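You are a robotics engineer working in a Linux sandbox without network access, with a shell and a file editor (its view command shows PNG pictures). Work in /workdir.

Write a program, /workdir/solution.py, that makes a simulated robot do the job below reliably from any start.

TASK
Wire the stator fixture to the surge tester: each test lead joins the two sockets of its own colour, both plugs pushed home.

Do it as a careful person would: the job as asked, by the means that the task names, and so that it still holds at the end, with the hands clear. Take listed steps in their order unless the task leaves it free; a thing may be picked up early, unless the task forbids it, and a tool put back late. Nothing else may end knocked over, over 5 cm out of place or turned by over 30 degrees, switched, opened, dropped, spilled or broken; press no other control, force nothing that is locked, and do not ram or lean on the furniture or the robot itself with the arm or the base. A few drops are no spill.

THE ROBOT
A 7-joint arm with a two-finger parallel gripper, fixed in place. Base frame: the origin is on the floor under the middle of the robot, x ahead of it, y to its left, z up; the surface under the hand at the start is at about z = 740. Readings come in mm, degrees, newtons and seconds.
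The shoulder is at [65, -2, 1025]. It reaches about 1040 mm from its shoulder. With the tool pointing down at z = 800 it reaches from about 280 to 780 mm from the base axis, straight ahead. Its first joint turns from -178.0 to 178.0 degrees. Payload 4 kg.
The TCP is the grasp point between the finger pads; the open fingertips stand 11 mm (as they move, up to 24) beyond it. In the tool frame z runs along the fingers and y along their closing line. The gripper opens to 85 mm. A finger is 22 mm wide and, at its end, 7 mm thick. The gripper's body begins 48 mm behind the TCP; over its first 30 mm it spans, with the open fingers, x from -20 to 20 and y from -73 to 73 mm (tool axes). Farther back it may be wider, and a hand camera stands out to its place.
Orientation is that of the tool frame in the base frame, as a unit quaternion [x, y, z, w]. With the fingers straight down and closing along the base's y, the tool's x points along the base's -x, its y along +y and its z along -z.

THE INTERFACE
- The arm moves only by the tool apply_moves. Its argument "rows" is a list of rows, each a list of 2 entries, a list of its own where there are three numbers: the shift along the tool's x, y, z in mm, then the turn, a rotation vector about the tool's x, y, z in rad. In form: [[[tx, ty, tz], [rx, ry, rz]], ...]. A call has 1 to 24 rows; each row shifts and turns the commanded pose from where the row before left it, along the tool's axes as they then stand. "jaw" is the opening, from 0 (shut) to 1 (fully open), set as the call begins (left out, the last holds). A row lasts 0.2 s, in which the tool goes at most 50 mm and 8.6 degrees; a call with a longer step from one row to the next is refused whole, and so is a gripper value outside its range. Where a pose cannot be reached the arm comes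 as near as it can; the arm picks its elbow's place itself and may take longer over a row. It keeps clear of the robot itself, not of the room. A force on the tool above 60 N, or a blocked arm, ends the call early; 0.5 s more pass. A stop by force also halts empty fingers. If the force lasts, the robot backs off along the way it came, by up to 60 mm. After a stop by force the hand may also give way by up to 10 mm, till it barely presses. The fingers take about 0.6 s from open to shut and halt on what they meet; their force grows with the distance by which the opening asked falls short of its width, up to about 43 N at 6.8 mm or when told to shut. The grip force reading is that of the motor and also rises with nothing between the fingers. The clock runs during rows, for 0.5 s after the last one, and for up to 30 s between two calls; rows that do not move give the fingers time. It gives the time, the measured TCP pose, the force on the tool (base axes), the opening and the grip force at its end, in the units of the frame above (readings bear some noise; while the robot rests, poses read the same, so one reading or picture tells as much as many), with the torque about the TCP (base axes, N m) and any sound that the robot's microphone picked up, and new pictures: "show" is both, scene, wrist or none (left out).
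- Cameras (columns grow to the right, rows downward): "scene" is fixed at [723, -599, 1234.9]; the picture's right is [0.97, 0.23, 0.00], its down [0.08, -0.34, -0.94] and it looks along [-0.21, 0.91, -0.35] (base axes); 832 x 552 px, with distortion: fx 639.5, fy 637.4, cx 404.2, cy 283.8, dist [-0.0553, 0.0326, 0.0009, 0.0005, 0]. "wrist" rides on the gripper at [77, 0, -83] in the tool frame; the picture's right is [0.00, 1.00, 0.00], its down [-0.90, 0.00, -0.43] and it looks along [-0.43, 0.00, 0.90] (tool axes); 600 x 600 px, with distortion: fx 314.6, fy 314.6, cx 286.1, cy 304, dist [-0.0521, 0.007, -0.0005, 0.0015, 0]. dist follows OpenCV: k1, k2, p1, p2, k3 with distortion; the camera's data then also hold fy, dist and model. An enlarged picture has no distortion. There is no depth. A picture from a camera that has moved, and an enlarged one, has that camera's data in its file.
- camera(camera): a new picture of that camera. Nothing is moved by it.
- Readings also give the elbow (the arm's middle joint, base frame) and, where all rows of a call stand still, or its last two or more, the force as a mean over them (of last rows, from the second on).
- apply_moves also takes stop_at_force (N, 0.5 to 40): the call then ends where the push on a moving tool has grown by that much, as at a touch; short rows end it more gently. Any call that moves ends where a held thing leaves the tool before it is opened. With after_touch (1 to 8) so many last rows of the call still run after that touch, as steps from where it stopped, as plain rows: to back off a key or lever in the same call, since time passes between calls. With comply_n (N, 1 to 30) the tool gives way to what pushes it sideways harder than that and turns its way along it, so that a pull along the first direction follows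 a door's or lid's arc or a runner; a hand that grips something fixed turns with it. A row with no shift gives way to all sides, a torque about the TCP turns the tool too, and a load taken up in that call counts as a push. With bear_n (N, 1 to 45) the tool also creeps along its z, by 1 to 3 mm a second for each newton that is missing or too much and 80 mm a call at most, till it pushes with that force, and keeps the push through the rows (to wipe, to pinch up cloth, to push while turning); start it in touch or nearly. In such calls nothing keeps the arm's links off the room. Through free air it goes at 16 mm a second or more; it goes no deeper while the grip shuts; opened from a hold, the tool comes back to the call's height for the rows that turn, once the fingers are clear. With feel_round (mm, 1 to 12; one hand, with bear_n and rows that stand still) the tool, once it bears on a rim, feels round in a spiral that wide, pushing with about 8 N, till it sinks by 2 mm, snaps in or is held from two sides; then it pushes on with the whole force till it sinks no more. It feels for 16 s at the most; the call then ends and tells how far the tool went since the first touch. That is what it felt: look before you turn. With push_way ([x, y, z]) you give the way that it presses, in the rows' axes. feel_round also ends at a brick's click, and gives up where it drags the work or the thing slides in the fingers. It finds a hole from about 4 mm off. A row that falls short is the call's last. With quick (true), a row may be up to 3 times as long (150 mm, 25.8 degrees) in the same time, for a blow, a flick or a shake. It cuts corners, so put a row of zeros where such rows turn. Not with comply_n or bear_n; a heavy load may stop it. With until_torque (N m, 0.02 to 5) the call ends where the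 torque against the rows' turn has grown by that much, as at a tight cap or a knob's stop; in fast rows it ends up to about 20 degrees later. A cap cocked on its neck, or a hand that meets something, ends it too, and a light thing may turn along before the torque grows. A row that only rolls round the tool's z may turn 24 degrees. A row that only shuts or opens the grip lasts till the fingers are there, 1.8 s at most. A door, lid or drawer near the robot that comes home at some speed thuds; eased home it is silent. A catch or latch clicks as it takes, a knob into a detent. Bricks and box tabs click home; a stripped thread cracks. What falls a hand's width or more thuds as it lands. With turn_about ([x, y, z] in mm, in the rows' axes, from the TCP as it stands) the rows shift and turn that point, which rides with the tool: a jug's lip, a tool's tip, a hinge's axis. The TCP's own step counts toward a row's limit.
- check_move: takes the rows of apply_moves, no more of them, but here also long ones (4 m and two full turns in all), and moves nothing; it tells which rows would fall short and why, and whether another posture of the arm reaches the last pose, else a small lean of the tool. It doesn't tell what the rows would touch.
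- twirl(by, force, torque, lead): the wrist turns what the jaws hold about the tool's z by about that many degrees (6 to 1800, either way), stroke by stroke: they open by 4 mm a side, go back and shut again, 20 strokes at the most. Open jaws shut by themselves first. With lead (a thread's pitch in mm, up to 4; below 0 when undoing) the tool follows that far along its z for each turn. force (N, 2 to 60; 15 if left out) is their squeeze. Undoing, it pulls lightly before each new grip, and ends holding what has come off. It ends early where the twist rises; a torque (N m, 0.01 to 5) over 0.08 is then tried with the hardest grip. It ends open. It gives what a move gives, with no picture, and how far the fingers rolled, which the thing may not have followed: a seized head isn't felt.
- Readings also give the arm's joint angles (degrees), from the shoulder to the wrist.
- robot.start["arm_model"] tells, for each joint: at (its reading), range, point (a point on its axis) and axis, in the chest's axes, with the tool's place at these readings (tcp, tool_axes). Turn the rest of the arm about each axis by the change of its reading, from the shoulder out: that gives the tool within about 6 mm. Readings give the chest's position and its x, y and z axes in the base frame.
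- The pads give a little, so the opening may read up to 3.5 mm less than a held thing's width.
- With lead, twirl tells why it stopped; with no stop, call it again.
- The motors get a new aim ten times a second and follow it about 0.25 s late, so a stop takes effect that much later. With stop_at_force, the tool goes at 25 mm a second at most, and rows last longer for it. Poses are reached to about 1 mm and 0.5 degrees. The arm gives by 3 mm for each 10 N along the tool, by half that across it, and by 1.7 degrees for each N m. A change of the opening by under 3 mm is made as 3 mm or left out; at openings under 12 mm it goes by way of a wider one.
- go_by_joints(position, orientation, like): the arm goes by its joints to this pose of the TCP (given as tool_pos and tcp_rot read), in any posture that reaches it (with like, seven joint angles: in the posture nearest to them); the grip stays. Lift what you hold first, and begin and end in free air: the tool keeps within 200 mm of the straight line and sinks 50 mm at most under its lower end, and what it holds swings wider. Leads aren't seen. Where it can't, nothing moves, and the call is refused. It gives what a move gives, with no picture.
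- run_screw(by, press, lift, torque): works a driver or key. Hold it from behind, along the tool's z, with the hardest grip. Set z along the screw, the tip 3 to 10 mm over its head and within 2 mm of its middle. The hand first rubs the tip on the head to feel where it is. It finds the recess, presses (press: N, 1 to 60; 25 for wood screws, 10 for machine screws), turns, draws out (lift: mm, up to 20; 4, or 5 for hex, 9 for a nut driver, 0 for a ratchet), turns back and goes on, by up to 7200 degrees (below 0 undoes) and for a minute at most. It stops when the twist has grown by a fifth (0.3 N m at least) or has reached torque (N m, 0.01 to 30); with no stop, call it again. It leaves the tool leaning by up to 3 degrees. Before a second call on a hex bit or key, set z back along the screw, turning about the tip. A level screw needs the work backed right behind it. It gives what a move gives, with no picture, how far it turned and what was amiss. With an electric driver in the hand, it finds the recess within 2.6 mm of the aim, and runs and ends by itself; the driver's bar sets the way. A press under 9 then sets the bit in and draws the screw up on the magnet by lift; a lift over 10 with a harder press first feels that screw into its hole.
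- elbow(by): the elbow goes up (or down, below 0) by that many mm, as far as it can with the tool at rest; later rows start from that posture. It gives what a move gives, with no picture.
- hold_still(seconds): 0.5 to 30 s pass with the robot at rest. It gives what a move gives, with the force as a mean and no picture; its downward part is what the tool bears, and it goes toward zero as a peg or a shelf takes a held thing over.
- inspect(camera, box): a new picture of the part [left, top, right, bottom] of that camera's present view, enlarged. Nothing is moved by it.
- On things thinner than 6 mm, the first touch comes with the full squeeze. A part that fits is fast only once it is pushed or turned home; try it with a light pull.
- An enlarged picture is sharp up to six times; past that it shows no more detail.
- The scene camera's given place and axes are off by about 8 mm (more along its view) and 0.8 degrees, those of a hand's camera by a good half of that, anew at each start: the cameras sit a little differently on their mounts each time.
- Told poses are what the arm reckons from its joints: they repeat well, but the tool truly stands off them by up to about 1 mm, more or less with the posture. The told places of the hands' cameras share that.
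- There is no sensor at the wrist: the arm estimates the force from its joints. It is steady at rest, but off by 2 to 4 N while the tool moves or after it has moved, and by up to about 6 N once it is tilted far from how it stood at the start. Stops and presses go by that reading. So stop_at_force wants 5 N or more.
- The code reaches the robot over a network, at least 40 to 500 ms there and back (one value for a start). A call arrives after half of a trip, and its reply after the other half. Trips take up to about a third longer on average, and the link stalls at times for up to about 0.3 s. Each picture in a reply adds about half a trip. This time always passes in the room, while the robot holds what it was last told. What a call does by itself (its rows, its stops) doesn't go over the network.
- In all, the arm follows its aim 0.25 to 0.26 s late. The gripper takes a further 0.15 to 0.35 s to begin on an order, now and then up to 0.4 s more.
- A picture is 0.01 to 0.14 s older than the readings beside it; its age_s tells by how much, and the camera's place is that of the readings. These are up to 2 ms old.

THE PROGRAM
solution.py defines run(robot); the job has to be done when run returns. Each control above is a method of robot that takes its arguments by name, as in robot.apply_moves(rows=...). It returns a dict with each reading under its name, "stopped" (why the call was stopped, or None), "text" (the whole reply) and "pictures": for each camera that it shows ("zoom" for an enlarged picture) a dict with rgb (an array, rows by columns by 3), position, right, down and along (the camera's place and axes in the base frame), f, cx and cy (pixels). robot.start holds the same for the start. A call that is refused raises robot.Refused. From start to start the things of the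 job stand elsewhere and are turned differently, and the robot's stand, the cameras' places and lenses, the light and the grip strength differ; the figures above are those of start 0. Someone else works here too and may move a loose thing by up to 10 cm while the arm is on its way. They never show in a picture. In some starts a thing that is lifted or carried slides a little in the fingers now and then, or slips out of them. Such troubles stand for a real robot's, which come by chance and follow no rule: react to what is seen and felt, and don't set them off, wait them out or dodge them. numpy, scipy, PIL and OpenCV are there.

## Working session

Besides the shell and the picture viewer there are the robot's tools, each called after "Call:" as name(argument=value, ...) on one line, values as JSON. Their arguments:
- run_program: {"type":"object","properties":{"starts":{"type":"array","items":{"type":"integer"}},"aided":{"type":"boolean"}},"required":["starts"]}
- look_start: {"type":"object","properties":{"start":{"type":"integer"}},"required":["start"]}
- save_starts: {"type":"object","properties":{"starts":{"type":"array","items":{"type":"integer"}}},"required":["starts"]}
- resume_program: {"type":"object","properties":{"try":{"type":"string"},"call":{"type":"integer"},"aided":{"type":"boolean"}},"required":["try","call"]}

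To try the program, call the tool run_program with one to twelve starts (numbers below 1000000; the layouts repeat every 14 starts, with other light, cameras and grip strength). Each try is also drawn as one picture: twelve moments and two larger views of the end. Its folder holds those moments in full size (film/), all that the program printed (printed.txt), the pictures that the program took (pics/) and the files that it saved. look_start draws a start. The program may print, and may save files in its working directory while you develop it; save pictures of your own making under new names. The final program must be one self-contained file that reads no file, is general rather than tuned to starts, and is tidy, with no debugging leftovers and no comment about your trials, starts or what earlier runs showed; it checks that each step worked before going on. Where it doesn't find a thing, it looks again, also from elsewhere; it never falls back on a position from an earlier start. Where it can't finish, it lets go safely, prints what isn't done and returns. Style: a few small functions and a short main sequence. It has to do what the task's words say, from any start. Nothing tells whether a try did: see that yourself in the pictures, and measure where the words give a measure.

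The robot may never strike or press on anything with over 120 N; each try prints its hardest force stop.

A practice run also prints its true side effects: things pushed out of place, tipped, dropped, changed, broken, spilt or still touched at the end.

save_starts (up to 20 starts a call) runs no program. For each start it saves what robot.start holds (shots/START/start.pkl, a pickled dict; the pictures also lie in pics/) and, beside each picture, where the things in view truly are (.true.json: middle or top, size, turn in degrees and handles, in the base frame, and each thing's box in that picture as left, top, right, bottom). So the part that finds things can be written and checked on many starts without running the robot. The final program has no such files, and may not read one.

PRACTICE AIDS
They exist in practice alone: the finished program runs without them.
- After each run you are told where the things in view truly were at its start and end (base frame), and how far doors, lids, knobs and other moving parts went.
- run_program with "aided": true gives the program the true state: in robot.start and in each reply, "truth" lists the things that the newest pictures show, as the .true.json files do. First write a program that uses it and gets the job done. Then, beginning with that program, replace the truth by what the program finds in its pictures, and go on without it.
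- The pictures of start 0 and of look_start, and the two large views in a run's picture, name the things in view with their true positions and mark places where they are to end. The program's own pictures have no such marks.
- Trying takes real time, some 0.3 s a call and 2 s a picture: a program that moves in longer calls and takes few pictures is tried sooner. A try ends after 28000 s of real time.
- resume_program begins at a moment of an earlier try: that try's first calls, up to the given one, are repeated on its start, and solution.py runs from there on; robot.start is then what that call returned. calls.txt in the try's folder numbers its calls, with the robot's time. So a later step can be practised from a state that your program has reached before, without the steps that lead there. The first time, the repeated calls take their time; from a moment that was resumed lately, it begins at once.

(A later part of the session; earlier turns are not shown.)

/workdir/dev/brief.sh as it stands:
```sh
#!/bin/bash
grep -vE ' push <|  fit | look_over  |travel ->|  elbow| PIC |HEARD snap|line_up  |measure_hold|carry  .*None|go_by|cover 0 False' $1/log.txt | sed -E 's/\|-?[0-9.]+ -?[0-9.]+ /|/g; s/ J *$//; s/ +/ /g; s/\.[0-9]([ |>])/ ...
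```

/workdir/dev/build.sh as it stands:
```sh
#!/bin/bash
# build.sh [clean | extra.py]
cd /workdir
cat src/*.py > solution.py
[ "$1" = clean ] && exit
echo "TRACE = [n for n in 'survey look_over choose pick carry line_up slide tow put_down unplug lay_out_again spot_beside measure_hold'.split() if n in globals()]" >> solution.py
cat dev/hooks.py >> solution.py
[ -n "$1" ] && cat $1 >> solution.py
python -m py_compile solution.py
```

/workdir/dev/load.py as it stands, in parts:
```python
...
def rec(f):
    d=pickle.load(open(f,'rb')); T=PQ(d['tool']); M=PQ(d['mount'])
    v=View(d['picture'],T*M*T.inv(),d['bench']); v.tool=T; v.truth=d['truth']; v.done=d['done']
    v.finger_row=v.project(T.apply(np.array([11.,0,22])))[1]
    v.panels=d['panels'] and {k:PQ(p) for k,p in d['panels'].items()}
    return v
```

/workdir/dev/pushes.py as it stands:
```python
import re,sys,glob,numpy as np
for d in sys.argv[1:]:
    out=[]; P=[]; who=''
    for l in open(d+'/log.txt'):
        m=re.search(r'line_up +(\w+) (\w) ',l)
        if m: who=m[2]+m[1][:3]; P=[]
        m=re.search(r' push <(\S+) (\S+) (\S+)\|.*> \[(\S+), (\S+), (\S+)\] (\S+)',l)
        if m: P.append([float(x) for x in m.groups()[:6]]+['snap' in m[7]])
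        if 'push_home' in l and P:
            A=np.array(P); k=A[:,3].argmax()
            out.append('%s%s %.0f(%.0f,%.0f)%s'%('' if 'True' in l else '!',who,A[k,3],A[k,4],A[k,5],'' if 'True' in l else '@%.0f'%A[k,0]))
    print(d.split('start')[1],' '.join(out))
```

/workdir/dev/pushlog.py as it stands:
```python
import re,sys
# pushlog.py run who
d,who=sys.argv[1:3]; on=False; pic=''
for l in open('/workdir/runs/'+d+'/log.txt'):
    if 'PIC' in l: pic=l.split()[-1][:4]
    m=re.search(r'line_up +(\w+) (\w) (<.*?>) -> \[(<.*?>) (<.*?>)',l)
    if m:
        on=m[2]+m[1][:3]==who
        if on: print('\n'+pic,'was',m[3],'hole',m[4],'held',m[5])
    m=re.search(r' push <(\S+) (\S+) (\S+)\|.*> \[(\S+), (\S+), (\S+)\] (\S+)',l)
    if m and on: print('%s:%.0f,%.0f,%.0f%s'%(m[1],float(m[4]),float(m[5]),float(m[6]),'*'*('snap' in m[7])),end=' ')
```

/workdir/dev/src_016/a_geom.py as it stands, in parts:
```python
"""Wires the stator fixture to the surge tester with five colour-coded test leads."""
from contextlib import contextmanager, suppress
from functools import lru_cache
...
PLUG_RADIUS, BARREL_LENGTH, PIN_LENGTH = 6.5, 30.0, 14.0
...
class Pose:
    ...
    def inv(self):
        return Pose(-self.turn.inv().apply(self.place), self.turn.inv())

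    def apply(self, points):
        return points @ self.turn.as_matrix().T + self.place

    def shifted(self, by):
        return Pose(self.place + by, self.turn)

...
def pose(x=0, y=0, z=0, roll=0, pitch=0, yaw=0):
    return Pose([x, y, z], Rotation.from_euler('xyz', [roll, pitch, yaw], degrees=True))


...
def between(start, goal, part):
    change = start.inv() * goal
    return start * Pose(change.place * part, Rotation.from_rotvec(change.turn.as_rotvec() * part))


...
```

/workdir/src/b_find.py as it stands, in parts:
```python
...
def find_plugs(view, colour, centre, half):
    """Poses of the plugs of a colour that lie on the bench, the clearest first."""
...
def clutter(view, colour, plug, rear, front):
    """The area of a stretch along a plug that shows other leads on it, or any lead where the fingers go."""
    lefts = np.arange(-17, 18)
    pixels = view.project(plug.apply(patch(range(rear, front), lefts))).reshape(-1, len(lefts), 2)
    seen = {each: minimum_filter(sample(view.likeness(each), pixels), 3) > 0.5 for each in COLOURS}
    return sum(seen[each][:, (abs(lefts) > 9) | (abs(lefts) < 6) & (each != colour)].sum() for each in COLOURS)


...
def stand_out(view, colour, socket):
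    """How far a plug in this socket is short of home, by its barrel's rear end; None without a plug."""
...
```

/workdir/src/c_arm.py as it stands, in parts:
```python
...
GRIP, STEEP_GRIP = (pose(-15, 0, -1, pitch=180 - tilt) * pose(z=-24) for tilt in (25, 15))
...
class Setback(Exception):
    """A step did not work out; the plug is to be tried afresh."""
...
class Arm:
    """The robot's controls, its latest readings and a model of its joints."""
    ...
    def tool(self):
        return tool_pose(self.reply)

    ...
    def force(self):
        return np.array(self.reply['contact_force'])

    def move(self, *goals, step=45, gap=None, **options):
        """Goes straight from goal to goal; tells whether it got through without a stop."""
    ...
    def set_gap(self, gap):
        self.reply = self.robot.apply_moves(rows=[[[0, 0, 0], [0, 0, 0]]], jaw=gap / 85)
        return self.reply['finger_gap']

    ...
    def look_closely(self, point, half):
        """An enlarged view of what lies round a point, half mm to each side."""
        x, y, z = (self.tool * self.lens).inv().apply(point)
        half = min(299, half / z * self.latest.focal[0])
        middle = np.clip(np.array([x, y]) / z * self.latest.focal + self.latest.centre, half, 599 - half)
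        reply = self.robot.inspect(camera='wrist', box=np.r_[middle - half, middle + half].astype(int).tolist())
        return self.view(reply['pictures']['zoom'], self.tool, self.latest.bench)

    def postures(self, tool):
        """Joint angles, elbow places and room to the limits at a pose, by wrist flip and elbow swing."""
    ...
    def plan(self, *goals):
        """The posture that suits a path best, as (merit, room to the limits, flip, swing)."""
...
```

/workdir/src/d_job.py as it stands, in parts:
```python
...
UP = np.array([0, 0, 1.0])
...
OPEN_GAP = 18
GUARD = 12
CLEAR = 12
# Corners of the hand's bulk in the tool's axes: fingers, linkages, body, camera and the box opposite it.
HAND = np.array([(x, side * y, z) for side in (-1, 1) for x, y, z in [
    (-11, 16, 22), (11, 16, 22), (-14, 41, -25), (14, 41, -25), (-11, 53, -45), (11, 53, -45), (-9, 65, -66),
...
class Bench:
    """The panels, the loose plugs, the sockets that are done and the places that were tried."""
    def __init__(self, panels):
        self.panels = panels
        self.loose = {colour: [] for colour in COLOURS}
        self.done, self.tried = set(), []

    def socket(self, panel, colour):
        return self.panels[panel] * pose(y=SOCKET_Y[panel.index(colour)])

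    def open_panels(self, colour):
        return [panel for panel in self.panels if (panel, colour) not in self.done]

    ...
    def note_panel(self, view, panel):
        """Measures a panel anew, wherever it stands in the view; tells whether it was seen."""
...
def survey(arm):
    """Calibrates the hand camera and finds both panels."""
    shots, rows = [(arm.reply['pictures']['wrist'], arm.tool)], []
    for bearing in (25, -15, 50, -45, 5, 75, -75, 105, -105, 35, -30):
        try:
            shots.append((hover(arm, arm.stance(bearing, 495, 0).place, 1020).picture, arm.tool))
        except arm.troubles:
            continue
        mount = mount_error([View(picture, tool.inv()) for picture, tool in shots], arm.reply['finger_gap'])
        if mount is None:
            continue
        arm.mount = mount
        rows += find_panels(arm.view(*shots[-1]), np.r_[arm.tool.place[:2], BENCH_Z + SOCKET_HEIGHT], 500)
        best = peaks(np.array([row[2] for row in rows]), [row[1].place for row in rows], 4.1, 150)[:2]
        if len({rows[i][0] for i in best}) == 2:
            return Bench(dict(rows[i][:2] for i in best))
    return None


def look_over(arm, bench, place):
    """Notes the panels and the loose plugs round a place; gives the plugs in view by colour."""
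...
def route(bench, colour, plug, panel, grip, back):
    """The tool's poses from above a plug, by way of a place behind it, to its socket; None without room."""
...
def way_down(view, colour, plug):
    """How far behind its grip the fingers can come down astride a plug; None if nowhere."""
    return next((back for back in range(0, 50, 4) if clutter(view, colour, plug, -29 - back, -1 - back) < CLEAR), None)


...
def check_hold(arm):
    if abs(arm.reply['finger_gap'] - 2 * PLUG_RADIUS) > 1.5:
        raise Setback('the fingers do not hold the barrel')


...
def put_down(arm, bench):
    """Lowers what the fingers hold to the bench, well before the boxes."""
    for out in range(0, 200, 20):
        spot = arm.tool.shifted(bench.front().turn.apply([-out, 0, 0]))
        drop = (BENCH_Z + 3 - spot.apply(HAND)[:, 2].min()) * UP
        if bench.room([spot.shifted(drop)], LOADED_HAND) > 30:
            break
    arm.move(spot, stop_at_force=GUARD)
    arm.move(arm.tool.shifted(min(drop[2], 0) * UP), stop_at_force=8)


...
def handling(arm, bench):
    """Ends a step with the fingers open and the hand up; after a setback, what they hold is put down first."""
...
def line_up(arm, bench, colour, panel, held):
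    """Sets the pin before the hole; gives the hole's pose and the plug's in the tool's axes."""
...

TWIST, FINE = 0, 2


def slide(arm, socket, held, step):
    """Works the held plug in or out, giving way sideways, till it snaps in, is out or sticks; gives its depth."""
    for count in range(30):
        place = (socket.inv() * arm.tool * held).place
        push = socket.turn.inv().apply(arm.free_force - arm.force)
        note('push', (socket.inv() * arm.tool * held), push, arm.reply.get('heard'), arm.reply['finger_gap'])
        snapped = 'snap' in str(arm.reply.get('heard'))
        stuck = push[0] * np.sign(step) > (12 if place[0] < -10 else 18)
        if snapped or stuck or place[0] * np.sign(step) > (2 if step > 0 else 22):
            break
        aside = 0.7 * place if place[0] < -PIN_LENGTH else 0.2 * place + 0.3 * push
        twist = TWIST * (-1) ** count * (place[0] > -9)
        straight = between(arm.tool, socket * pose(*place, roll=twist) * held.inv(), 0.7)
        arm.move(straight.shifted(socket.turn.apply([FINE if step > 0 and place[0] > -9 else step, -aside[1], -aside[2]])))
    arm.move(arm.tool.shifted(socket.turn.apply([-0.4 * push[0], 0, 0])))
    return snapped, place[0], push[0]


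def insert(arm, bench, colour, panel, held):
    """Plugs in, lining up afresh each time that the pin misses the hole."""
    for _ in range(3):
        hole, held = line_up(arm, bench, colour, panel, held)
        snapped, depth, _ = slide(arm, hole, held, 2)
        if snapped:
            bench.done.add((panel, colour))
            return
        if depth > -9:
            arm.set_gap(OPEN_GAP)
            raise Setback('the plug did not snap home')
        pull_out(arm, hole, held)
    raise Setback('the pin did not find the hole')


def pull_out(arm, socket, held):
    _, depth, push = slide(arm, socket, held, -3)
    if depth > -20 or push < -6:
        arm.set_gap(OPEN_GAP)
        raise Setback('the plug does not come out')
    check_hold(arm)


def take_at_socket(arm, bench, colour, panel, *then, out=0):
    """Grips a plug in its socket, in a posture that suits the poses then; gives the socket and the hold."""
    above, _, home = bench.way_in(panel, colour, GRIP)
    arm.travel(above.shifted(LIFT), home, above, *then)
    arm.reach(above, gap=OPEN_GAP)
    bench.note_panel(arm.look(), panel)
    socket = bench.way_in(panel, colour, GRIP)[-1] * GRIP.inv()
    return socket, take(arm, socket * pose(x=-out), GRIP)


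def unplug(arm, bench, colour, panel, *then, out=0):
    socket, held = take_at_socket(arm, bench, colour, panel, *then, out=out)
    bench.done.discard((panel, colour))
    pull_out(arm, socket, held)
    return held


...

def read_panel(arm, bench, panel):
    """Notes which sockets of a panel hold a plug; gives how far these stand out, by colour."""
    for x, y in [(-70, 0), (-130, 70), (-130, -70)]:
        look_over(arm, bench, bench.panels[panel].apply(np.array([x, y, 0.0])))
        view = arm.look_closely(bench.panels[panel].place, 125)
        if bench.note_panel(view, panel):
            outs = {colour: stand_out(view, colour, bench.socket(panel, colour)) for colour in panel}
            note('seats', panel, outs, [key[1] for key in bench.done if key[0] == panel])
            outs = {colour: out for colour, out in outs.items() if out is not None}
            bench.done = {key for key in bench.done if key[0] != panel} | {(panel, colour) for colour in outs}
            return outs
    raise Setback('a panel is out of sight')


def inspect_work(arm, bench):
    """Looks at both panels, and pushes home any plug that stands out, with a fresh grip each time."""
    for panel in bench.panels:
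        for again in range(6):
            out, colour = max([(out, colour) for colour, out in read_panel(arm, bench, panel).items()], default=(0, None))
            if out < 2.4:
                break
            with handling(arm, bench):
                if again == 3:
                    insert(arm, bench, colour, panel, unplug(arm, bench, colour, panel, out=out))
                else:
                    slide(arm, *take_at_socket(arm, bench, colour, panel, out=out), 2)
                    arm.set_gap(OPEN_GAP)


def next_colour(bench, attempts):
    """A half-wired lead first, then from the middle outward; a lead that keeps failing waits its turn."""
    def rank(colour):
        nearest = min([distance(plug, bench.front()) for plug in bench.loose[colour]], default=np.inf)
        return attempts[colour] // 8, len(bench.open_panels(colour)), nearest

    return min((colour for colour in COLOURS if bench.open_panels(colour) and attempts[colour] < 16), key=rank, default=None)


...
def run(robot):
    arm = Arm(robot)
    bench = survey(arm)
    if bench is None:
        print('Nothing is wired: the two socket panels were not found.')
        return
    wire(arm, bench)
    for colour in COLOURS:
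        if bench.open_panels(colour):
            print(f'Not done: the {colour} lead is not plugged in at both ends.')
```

Call:
run_program(starts=[4,19,27])

```text
start 4: the program ran to its end; ended at 704 s after 631 calls; force stops 0; side effects: test lead red fixture plug is still touched; picture: runs/021_start4/film.png
truly, at the start (base frame, mm): blue test lead middle [135.0, 632.0, 743.0]; blue test plug middle [241.0, 684.0, 746.0], turned -79.0 degrees; blue test plug middle [253.0, 625.0, 746.0], turned -79.0 degrees; green test lead middle [228.0, 335.0, 743.0]; green test plug middle [235.0, 454.0, 746.0], turned -18.0 degrees; green test plug middle [292.0, 435.0, 746.0], turned -18.0 degrees; red test lead middle [323.0, 277.0, 743.0]; red test plug middle [380.0, 379.0, 746.0], turned -43.0 degrees; red test plug middle [425.0, 338.0, 746.0], turned -43.0 degrees; black test lead middle [376.0, 207.0, 743.0]; black test plug middle [468.0, 282.0, 746.0], turned -67.0 degrees; black test plug middle [492.0, 227.0, 746.0], turned -67.0 degrees; yellow test lead middle [662.0, 54.0, 743.0]; yellow test plug middle [653.0, 172.0, 746.0], turned -11.0 degrees; yellow test plug middle [712.0, 161.0, 746.0], turned -11.0 degrees; stator fixture middle [619.0, 385.0, 781.0], turned -46.0 degrees
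truly, at the end (base frame, mm): blue test lead middle [135.0, 632.0, 743.0]; blue test plug middle [241.0, 684.0, 746.0], turned -79.0 degrees; blue test plug middle [253.0, 625.0, 746.0], turned -79.0 degrees; green test lead middle [228.0, 337.0, 743.0]; green test plug middle [235.0, 454.0, 747.0], turned -18.0 degrees; green test plug middle [292.0, 438.0, 747.0], turned -19.0 degrees; red test lead middle [229.0, 411.0, 756.0]; red test plug middle [349.0, 396.0, 747.0], turned -102.0 degrees; red test plug middle [292.0, 490.0, 788.0], turned -44.0 degrees; black test lead middle [376.0, 207.0, 743.0]; black test plug middle [468.0, 282.0, 746.0], turned -67.0 degrees; black test plug middle [492.0, 227.0, 746.0], turned -67.0 degrees; yellow test lead middle [662.0, 54.0, 743.0]; yellow test plug middle [653.0, 172.0, 746.0], turned -11.0 degrees; yellow test plug middle [712.0, 161.0, 746.0], turned -11.0 degrees; surge tester middle [423.0, 518.0, 815.0], turned -45.0 degrees
END done 0 sim 704.3 real 1252

start 19: the program ran to its end; ended at 687 s after 639 calls; force stops 0; side effects: test lead red fixture plug is still touched; picture: runs/021_start19/film.png
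truly, at the start (base frame, mm): blue test lead middle [405.0, 59.0, 743.0]; blue test plug middle [485.0, 147.0, 746.0], turned -57.0 degrees; blue test plug middle [517.0, 96.0, 746.0], turned -57.0 degrees; green test lead middle [342.0, -92.0, 743.0]; green test plug middle [435.0, -19.0, 746.0], turned -66.0 degrees; green test plug middle [459.0, -74.0, 746.0], turned -66.0 degrees; red test lead middle [328.0, -187.0, 743.0]; red test plug middle [430.0, -127.0, 746.0], turned -74.0 degrees; red test plug middle [446.0, -185.0, 746.0], turned -74.0 degrees; black test lead middle [253.0, -285.0, 742.0]; black test plug middle [370.0, -270.0, 746.0], turned -97.0 degrees; black test plug middle [363.0, -329.0, 746.0], turned -97.0 degrees; yellow test lead middle [422.0, -563.0, 743.0]; yellow test plug middle [540.0, -567.0, 746.0], turned -107.0 degrees; yellow test plug middle [523.0, -624.0, 746.0], turned -107.0 degrees; surge tester middle [615.0, -133.0, 815.0], turned -90.0 degrees
truly, at the end (base frame, mm): blue test lead middle [404.0, 61.0, 743.0]; blue test plug middle [485.0, 147.0, 746.0], turned -57.0 degrees; blue test plug middle [517.0, 96.0, 746.0], turned -57.0 degrees; green test lead middle [349.0, -93.0, 743.0]; green test plug middle [436.0, -18.0, 747.0], turned -66.0 degrees; green test plug middle [469.0, -73.0, 747.0], turned -66.0 degrees; red test lead middle [404.0, -50.0, 757.0]; red test plug middle [475.0, -142.0, 747.0], turned -151.0 degrees; red test plug middle [503.0, -61.0, 787.0], turned -90.0 degrees; black test lead middle [253.0, -285.0, 742.0]; black test plug middle [370.0, -270.0, 746.0], turned -97.0 degrees; black test plug middle [363.0, -329.0, 746.0], turned -97.0 degrees; yellow test lead middle [422.0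, -563.0, 743.0]; yellow test plug middle [540.0, -567.0, 746.0], turned -107.0 degrees; yellow test plug middle [523.0, -624.0, 746.0], turned -107.0 degrees; surge tester middle [615.0, -133.0, 815.0], turned -90.0 degrees
END done 0 sim 686.5 real 1256

start 27: the program ran to its end; ended at 900 s after 663 calls; force stops 0; side effects: test lead black tester plug is still touched; picture: runs/021_start27/film.png
truly, at the start (base frame, mm): blue test lead middle [122.0, 511.0, 743.0]; blue test plug middle [193.0, 606.0, 746.0], turned -52.0 degrees; blue test plug middle [230.0, 558.0, 746.0], turned -52.0 degrees; green test lead middle [176.0, 385.0, 743.0]; green test plug middle [239.0, 485.0, 746.0], turned -47.0 degrees; green test plug middle [280.0, 441.0, 746.0], turned -47.0 degrees; red test lead middle [235.0, 251.0, 743.0]; red test plug middle [304.0, 352.0, 746.0], turned -48.0 degrees; red test plug middle [340.0, 298.0, 746.0], turned -49.0 degrees; black test lead middle [367.0, 223.0, 743.0]; black test plug middle [428.0, 326.0, 746.0], turned -40.0 degrees; black test plug middle [467.0, 284.0, 746.0], turned -46.0 degrees; yellow test lead middle [624.0, 172.0, 743.0]; yellow test plug middle [730.0, 224.0, 746.0], turned -78.0 degrees; yellow test plug middle [742.0, 165.0, 746.0], turned -78.0 degrees; surge tester middle [423.0, 518.0, 815.0], turned -45.0 degrees
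truly, at the end (base frame, mm): blue test lead middle [122.0, 511.0, 743.0]; blue test plug middle [230.0, 558.0, 746.0], turned -52.0 degrees; green test lead middle [176.0, 385.0, 743.0]; green test plug middle [239.0, 485.0, 746.0], turned -47.0 degrees; green test plug middle [280.0, 441.0, 746.0], turned -47.0 degrees; red test lead middle [235.0, 251.0, 743.0]; red test plug middle [304.0, 352.0, 747.0], turned -48.0 degrees; red test plug middle [341.0, 298.0, 747.0], turned -49.0 degrees; black test lead middle [327.0, 294.0, 756.0]; black test plug middle [369.0, 412.0, 788.0], turned -45.0 degrees; black test plug middle [470.0, 286.0, 747.0], turned -83.0 degrees; yellow test lead middle [624.0, 172.0, 743.0]; yellow test plug middle [730.0, 224.0, 746.0], turned -78.0 degrees; yellow test plug middle [742.0, 165.0, 746.0], turned -78.0 degrees; surge tester middle [423.0, 518.0, 815.0], turned -45.0 degrees; stator fixture middle [671.0, 421.0, 781.0], turned -48.0 degrees
END done 0 sim 899.6 real 1497
```

```bash
cd /workdir; for s in 4 19 27; do echo == $s; grep -E "RESULT" runs/021_start$s/log.txt | sed -E 's/.*RESULT \w+ //; s/\|-?[0-9.]+ -?[0-9.]+ (-?[0-9.]+>)/|\1/'; done; python dev/pushlog.py 021_start4 Tred | grep -v "^p" | sed -n '4,6p' | cut -c1-420
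```

```text
== 4
0 0 0 True -4.0:16.2,1,-2 box <-0.3 -0.9 -0.6|-0.1>
1.50 0 0 True -2.1:13.8,0,-1 box <-0.1 -1.2 -0.7|-0.1>
4 0 0 True -3.1:13.9,1,-1 box <-0.2 -1.0 -0.7|-0.1>
0 -0.50 -1 True -2.7:17.2,0,-0 box <-0.0 -1.2 -0.8|-0.2>
1.50 -0.50 -1 True -3.2:14.9,0,-1 box <-0.1 -1.2 -0.7|-0.2>
4 -0.50 -1 True -2.6:13.4,1,-2 box <-0.0 -1.0 -0.5|-0.2>
0 0.50 1 True -2.2:15.6,1,-1 box <-0.0 -1.0 -0.8|-0.2>
1.50 0.50 1 True -1.6:17.2,2,-1 box <0.1 -1.2 -1.0|-0.2>
4 0.50 1 True -3.3:13.2,1,-0 box <-0.1 -0.8 -0.7|-0.2>
0 0 -1.50 False -3.6:18.1,1,-0 | out 5.2 True -5.2:13.1,0,-1 box <0.2 -1.0 -0.6|-0.3>
1.50 0 -1.50 True -2.8:14.1,2,-1 box <0.3 -0.7 -0.7|-0.3>
4 0 -1.50 True -2.4:16.6,1,-1 box <0.2 -1.0 -0.7|-0.3>
== 19
0 0 0 True -4.2:16.4,-1,-1 box <-0.3 0.4 1.9|-0.2>
1.50 0 0 True -0.8:15.2,-1,-2 box <-0.4 0.5 2.3|0.1>
4 0 0 True -2.1:13.0,-1,0 box <-0.4 0.4 2.0|-0.0>
0 -0.50 -1 True -1.8:14.1,-0,0 box <-0.7 0.4 2.2|-0.1>
1.50 -0.50 -1 True -3.1:17.9,-2,-2 box <-0.4 0.3 1.9|-0.1>
4 -0.50 -1 True -1.5:14.5,0,-3 box <-0.3 0.5 1.9|-0.2>
0 0.50 1 True -1.4:15.7,-0,-1 box <-0.5 0.3 2.1|-0.2>
1.50 0.50 1 True -0.7:15.6,-0,-2 box <-0.6 0.5 1.9|-0.0>
4 0.50 1 True -1.1:13.5,-0,-1 box <-0.4 0.5 1.9|-0.2>
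0 0 -1.50 False -5.0:19.0,-1,-1 | out 6.2 True -4.3:16.2,-1,-2 box <-0.1 0.4 1.9|-0.5>
1.50 0 -1.50 True -2.6:15.3,1,-2 box <-0.3 0.3 2.3|-0.0>
4 0 -1.50 True -1.5:14.5,-1,-1 box <-0.6 0.2 2.1|-0.2>
== 27
0 0 0 True 0.4:17.0,1,0 box <-0.6 -0.4 1.2|-0.0>
1.50 0 0 True -1.4:16.9,0,-2 box <-0.8 -0.5 1.4|0.0>
4 0 0 True -1.2:17.1,-1,-0 box <-0.7 -0.3 1.1|0.0>
0 -0.50 -1 True 0.5:15.4,-0,-1 box <-0.6 -0.1 1.3|-0.0>
1.50 -0.50 -1 True -2.4:13.6,1,-1 box <-0.6 -0.3 1.5|-0.1>
4 -0.50 -1 True -1.0:13.4,-0,0 box <-0.9 -0.4 1.2|-0.0>
0 0.50 1 False -0.1:18.2,0,1 | out 4.2 True -3.1:14.4,1,-2 box <-0.8 -0.5 1.3|0.0>
1.50 0.50 1 False -1.2:18.2,1,-0 | out 6.5 True -3.9:14.0,1,-1 box <-0.6 -0.3 1.1|0.0>
4 0.50 1 True -1.1:11.5,0,-1 box <-0.8 -0.4 1.2|-0.1>
0 0 -1.50 True -0.5:16.2,1,-0 box <-0.6 -0.7 1.2|0.0>
1.50 0 -1.50 True -1.5:13.5,0,-0 box <-0.5 -0.5 1.2|-0.0>
4 0 -1.50 True -2.0:17.7,1,-1 box <-0.8 -0.4 1.2|0.0>
-16.4:0,0,0 -14.4:-0,0,-1 -12.5:0,-0,-1 -11.1:3,1,-1 -10.6:4,1,1 -9.5:7,2,-2 -6.1:3,1,0 -5.6:4,1,-2 -4.8:6,0,-1 -4.6:6,-0,0 -4.0:9,2,-0 -3.9:10,1,-0 -3.4:12,2,-1 -3.1:14,1,-1 0.9:8,1,1* -0.6:-0,-2,0 -0.5:-5,-3,1 -2.2:-10,-3,1 -7.6:-5,-0,-0 -12.7:-1,-0,-1 -15.4:-2,-0,-1 -17.8:-1,-1,-1 -21.1:-0,-2,0 -24.1:-1,-1,0 
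-18.3:0,0,0 -15.6:1,0,-0 -13.6:0,-0,-0 -12.2:1,1,-1 -11.1:3,1,-1 -10.0:5,1,0 -6.5:3,-0,1 -6.1:4,-1,1 -6.0:6,0,-1 -5.9:9,1,-2 -5.5:9,0,0 -4.6:11,1,-1 -4.3:12,1,-1 -3.9:14,1,-1 -3.6:16,1,-1 -3.5:16,0,0 -2.7:17,0,-0 1.3:14,1,-1* -0.2:0,-2,-0 -0.2:-4,-3,0 -1.7:-8,-2,0 -7.9:-2,-0,0 -12.5:1,0,0 -15.4:0,0,1 -18.3:-0,-0,0 -20.9:0,0,0 -24.0:1,0,1 
-17.4:0,0,0 -15.9:-0,-0,-0 -13.4:0,-1,-1 -11.9:2,0,-1 -10.6:3,0,-1 -9.7:5,1,-2 -6.8:3,-1,0 -6.1:4,-1,-0 -5.3:5,1,-1 -4.8:6,0,-0 -4.7:8,1,-1 -4.1:10,2,-0 -3.9:12,1,-1 -3.6:13,1,-1 -3.2:15,0,-1 0.7:10,-1,1* -0.2:0,-2,-1 -0.2:-4,-4,0 -2.1:-7,-3,0 -7.7:-3,-1,1 -10.0:-2,-0,-1 -15.6:0,-1,0 -18.0:-0,-1,0 -20.9:-1,-0,0 -24.2:0,0,0 
```

```bash
cd /workdir; sed -n '/ c88[0-9] /,/ c918 /p' runs/016_start18/log.txt | grep -E "look_over|choose|PIC" | cut -c1-210 | head -40
```

```text
1222.1 c882 PIC p145_hover
1222.1 c882 look_over   [258.71, 296.48, 788.96] -> {blue:[<290.5 304.2 746.5|-0.0 -0.0 30.2>(1.23, 0.9) <231.6 258.9 746.4|-0.0 -0.1 73.2>(1.13, 0.92)]} J 
1222.1 c883 PIC p146_inspect_work
1224.6 c886 PIC p147_hover
1224.6 c886 look_over   [488.81, 264.59, 789.3] -> {blue:[]} J 
1224.6 c887 PIC p148_inspect_work
1227.5 c890 PIC p149_hover
1227.5 c890 look_over   [290.51, 304.23, 746.52] -> {blue:[<269.3 319.2 746.5|0.0 0.0 39.6>(1.26, 0.94) <232.1 262.0 746.4|0.0 -0.1 70.2>(1.03, 0.88)]} J 
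1227.5 c890 choose   blue [<269.3 319.2 746.5|0.0 0.0 39.6>(1.26, 0.94) <232.1 262.0 746.4|0.0 -0.1 70.2>(1.03, 0.88)] -> None J 
1229.2 c893 PIC p150_hover
1229.2 c893 look_over   [231.61, 258.91, 746.45] -> {blue:[<271.1 317.7 746.5|0.0 0.0 38.5>(1.28, 0.9) <231.1 260.7 746.4|0.0 -0.1 70.9>(1.02, 0.92)]} J 
1229.2 c893 choose   blue [<271.1 317.7 746.5|0.0 0.0 38.5>(1.28, 0.9) <231.1 260.7 746.4|0.0 -0.1 70.9>(1.02, 0.92)] -> [<271.1 317.7 746.5|0.0 0.0 38.5>(1.28, 0.9) T <-21.2 0.0 22.2|180.0 15.0 180.0> [route]]
1233.7 c897 PIC p151_pick
1238.2 c902 PIC p152_hover
1238.2 c902 look_over   [258.53, 297.42, 787.63] -> {blue:[<291.9 304.6 746.5|-0.0 -0.0 29.9>(1.3, 0.94) <232.8 258.3 746.4|-0.0 -0.1 71.2>(1.11, 0.92)]} J 
1238.2 c903 PIC p153_inspect_work
1242.5 c907 PIC p154_hover
1242.5 c907 look_over   [489.33, 264.79, 789.15] -> {blue:[]} J 
1242.5 c908 PIC p155_inspect_work
1246.3 c912 PIC p156_hover
1246.3 c912 look_over   [291.86, 304.6, 746.52] -> {blue:[<288.5 305.3 746.5|-0.0 -0.0 31.1>(1.29, 0.96) <232.4 258.3 746.4|-0.0 -0.1 71.2>(1.15, 0.92)]} J 
1246.3 c912 choose   blue [<288.5 305.3 746.5|-0.0 -0.0 31.1>(1.29, 0.96) <232.4 258.3 746.4|-0.0 -0.1 71.2>(1.15, 0.92)] -> None J 
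1248.0 c915 PIC p157_hover
1248.0 c915 look_over   [232.78, 258.34, 746.45] -> {blue:[<291.4 304.7 746.5|-0.0 -0.0 30.0>(1.25, 0.92) <231.7 258.6 746.4|-0.0 -0.1 72.4>(1.12, 0.92)]} J 
1248.0 c915 choose   blue [<291.4 304.7 746.5|-0.0 -0.0 30.0>(1.25, 0.92) <231.7 258.6 746.4|-0.0 -0.1 72.4>(1.12, 0.92)] -> None J 
1249.6 c918 PIC p158_hover
```

```bash
cd /workdir; python dev/jm.py 2 560 016_start18:150 151; cat > /tmp/t.py <<'EOF'
exec(open('/workdir/dev/load.py').read())
note=lambda *a:None
v=rec('/workdir/runs/016_start18/p157_hover.pkl')
st=pickle.load(open('/workdir/shots/4/start.pkl','rb'))
class R: start=st; Refused=Exception
arm=Arm(R); arm.latest=v
b=Bench(v.panels); b.done=v.done
for plug in find_plugs(v,'blue',np.array([250,280,746.5]),280):
    back=way_down(v,'blue',plug); print(plug.place,plug.heading,back,clutter(v,'blue',plug,-29,30))
    for panel in b.panels:
        for g in (GRIP,STEEP_GRIP):
            for bk in (0,30):
                r=route(b,'blue',plug,panel,g,bk); print(panel[0],bk,r and arm.plan(*r)[:2], r and [round(arm.postures(t)[2].max()) for t in r])
EOF
python /tmp/t.py | sed 's/np.float64//g' | cut -c1-200
```

```text
[291.90791971 304.93689909 746.51473759] 29.947618665855174 24 22
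red 0 ((11.826092334188615), (0.8260923341886155)) [15, 1, 1, 4, 4, 4, 4, 6]
red 30 ((7.562344226068092), (-3.4376557739319082)) [15, 1, -3, 0, 0, 4, 4, 6]
red 0 None None
red 30 None None
blue 0 None None
blue 30 None None
blue 0 None None
blue 30 None None
[231.42939872 258.67642521 746.43826048] 72.90279088562073 0 22
red 0 ((-3.4574100787423276), (-14.457410078742328)) [5, -14, -14, -10, -10, 4, 4, 6]
red 30 ((-8.80551225404406), (-19.80551225404406)) [5, -14, -20, -14, -14, 4, 4, 6]
red 0 ((6.46334835232966), (-4.53665164767034)) [13, -5, -5, 0, 0, 14, 14, 17]
red 30 ((1.4485096346649016), (-9.551490365335098)) [13, -5, -10, -5, -5, 14, 14, 17]
blue 0 None None
blue 30 None None
blue 0 None None
blue 30 None None
```

View /workdir/v/m.png

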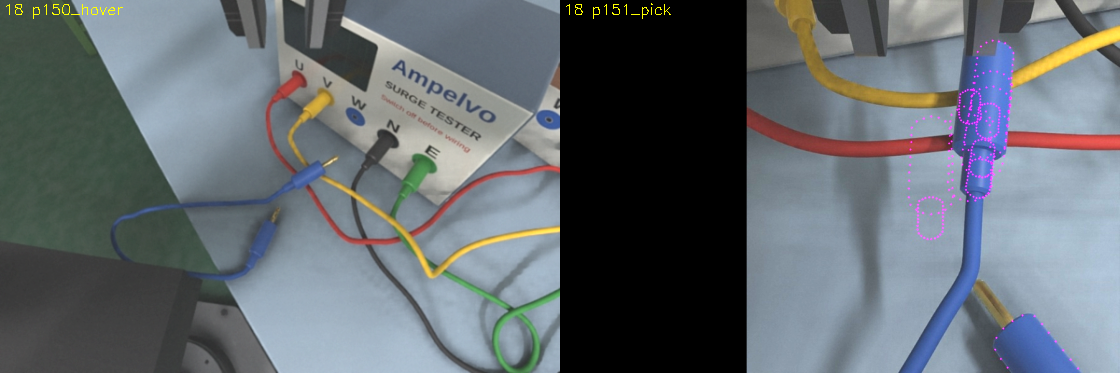

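```bash
cd /workdir; python - <<'EOF'
p='/workdir/src/d_job.py'; s=open(p).read()
a=s.index("TWIST, FINE = 0, 2"); b=s.index("def take_at_socket(")
s=s[:a]+'''def slide(arm, socket, held, step):
    """Works the held plug in or out, twisting it and giving way sideways, till it snaps in, is out or sticks.

    Gives whether it snapped in, its depth and the push on it.
    """
    for count in range(30):
        place = (socket.inv() * arm.tool * held).place
        push = socket.turn.inv().apply(arm.free_force - arm.force)
        note('push', (socket.inv() * arm.tool * held), push, arm.reply.get('heard'), arm.reply['finger_gap'])
        snapped, inside = 'snap' in str(arm.reply.get('heard')), place[0] > CAUGHT
        if snapped or push[0] * np.sign(step) > (19 if inside else 12) or (place[0] > 2.5 if step > 0 else place[0] < -22):
            break
        aside = 0.7 * place if place[0] < -PIN_LENGTH else 0.2 * place + 0.3 * push
        straight = between(arm.tool, socket * pose(*place, roll=4 * inside * (-1) ** count) * held.inv(), 0.7)
        arm.move(straight.shifted(socket.turn.apply([step, -aside[1], -aside[2]])))
    arm.move(arm.tool.shifted(socket.turn.apply([-0.4 * push[0], 0, 0])))
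    return snapped, place[0], push[0]


def pull_out(arm, socket, held):
    _, depth, push = slide(arm, socket, held, -3)
    if depth > -20 or push < -8:
        arm.set_gap(OPEN_GAP)
        raise Setback('the plug does not come out')
    check_hold(arm)


def insert(arm, bench, colour, panel, held):
    """Plugs in, lining up afresh each time that the pin misses the hole."""
    for _ in range(3):
        hole, held = line_up(arm, bench, colour, panel, held)
        snapped, depth, _ = slide(arm, hole, held, 1.5)
        if snapped:
            bench.done.add((panel, colour))
            return
        if depth > CAUGHT:
            arm.set_gap(OPEN_GAP)
            raise Setback('the plug did not snap home')
        pull_out(arm, hole, held)
    raise Setback('the pin did not find the hole')


'''+s[b:]
s=s.replace("CLEAR = 12\n","CLEAR = 12\nCAUGHT = -9\n")
a=s.index("def read_panel("); b=s.index("def next_colour(")
s=s[:a]+'''def read_panel(arm, bench, panel):
    """Notes which sockets of a panel hold a plug, and how far those that are not home stand out."""
    for x, y in [(-70, 0), (-130, 70), (-130, -70)]:
        look_over(arm, bench, bench.panels[panel].apply(np.array([x, y, 0.0])))
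        view = arm.look_closely(bench.panels[panel].place, 125)
        if bench.note_panel(view, panel):
            outs = {colour: stand_out(view, colour, bench.socket(panel, colour)) for colour in panel}
            note('seats', panel, outs, [key[1] for key in bench.done if key[0] == panel])
            outs = {colour: out for colour, out in outs.items() if out is not None}
            bench.done = {key for key in bench.done if key[0] != panel} | {(panel, colour) for colour in outs}
            bench.proud[panel] = {colour: out for colour, out in outs.items() if out > 2.4}
            return bench.proud[panel]
    raise Setback('a panel is out of sight')


def inspect_work(arm, bench):
    """Looks at both panels; a plug that stands out is pushed with a fresh grip, or at last plugged in anew."""
    for panel in bench.panels:
        while proud := [colour for colour in read_panel(arm, bench, panel) if bench.pushes[panel, colour] < 10]:
            colour, out = proud[0], bench.proud[panel][proud[0]]
            bench.pushes[panel, colour] += 1
            with handling(arm, bench):
                if bench.pushes[panel, colour] % 4:
                    slide(arm, *take_at_socket(arm, bench, colour, panel, out=out), 1.5)
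                else:
                    insert(arm, bench, colour, panel, unplug(arm, bench, colour, panel, out=out))


'''+s[b:]
s=s.replace("self.done, self.tried = set(), []","self.done, self.proud, self.pushes, self.tried = set(), {}, Counter(), []")
s=s.replace("        if bench.open_panels(colour):\n            print(f'Not done: the {colour} lead is not plugged in at both ends.')",
"        if bench.open_panels(colour) or any(colour in outs for outs in bench.proud.values()):\n            print(f'Not done: the {colour} lead is not pushed home at both ends.')")
s=s.replace('''    arm.move(arm.tool.shifted(min(drop[2], 0) * UP), stop_at_force=8)
''','''    low = arm.tool.shifted(min(drop[2], 0) * UP)
    for _ in range(4):
        if arm.move(low, stop_at_force=8) or arm.force[2] > 7:
            break
''')
s=s.replace('''    except arm.troubles:
        if 1.5 < arm.reply['finger_gap'] < OPEN_GAP - 1:''','''    except arm.troubles:
        arm.move(arm.tool)
        if 1.5 < arm.reply['finger_gap'] < OPEN_GAP - 1:''')
open(p,'w').write(s)
p='/workdir/src/a_geom.py'; s=open(p).read()
s=s.replace("from contextlib","from collections import Counter\nfrom contextlib"); open(p,'w').write(s)
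p='/workdir/dev/pushes.py'; s=open(p).read()
s=s.replace("if 'push_home' in l and P:","if re.search(r' c\\d+ slide .* 1.50 ->',l) and P:").replace("    if m: who=m[2]+m[1][:3]; P=[]","    if m: who=m[2]+m[1][:3]; P=[]\n        if 'PIC' in l: P=[]")
open(p,'w').write(s)
EOF
sed -i 's/|HEARD snap|/|HEARD snap|slide .*True|/' dev/brief.sh
dev/build.sh
```

```text
(no output)
```

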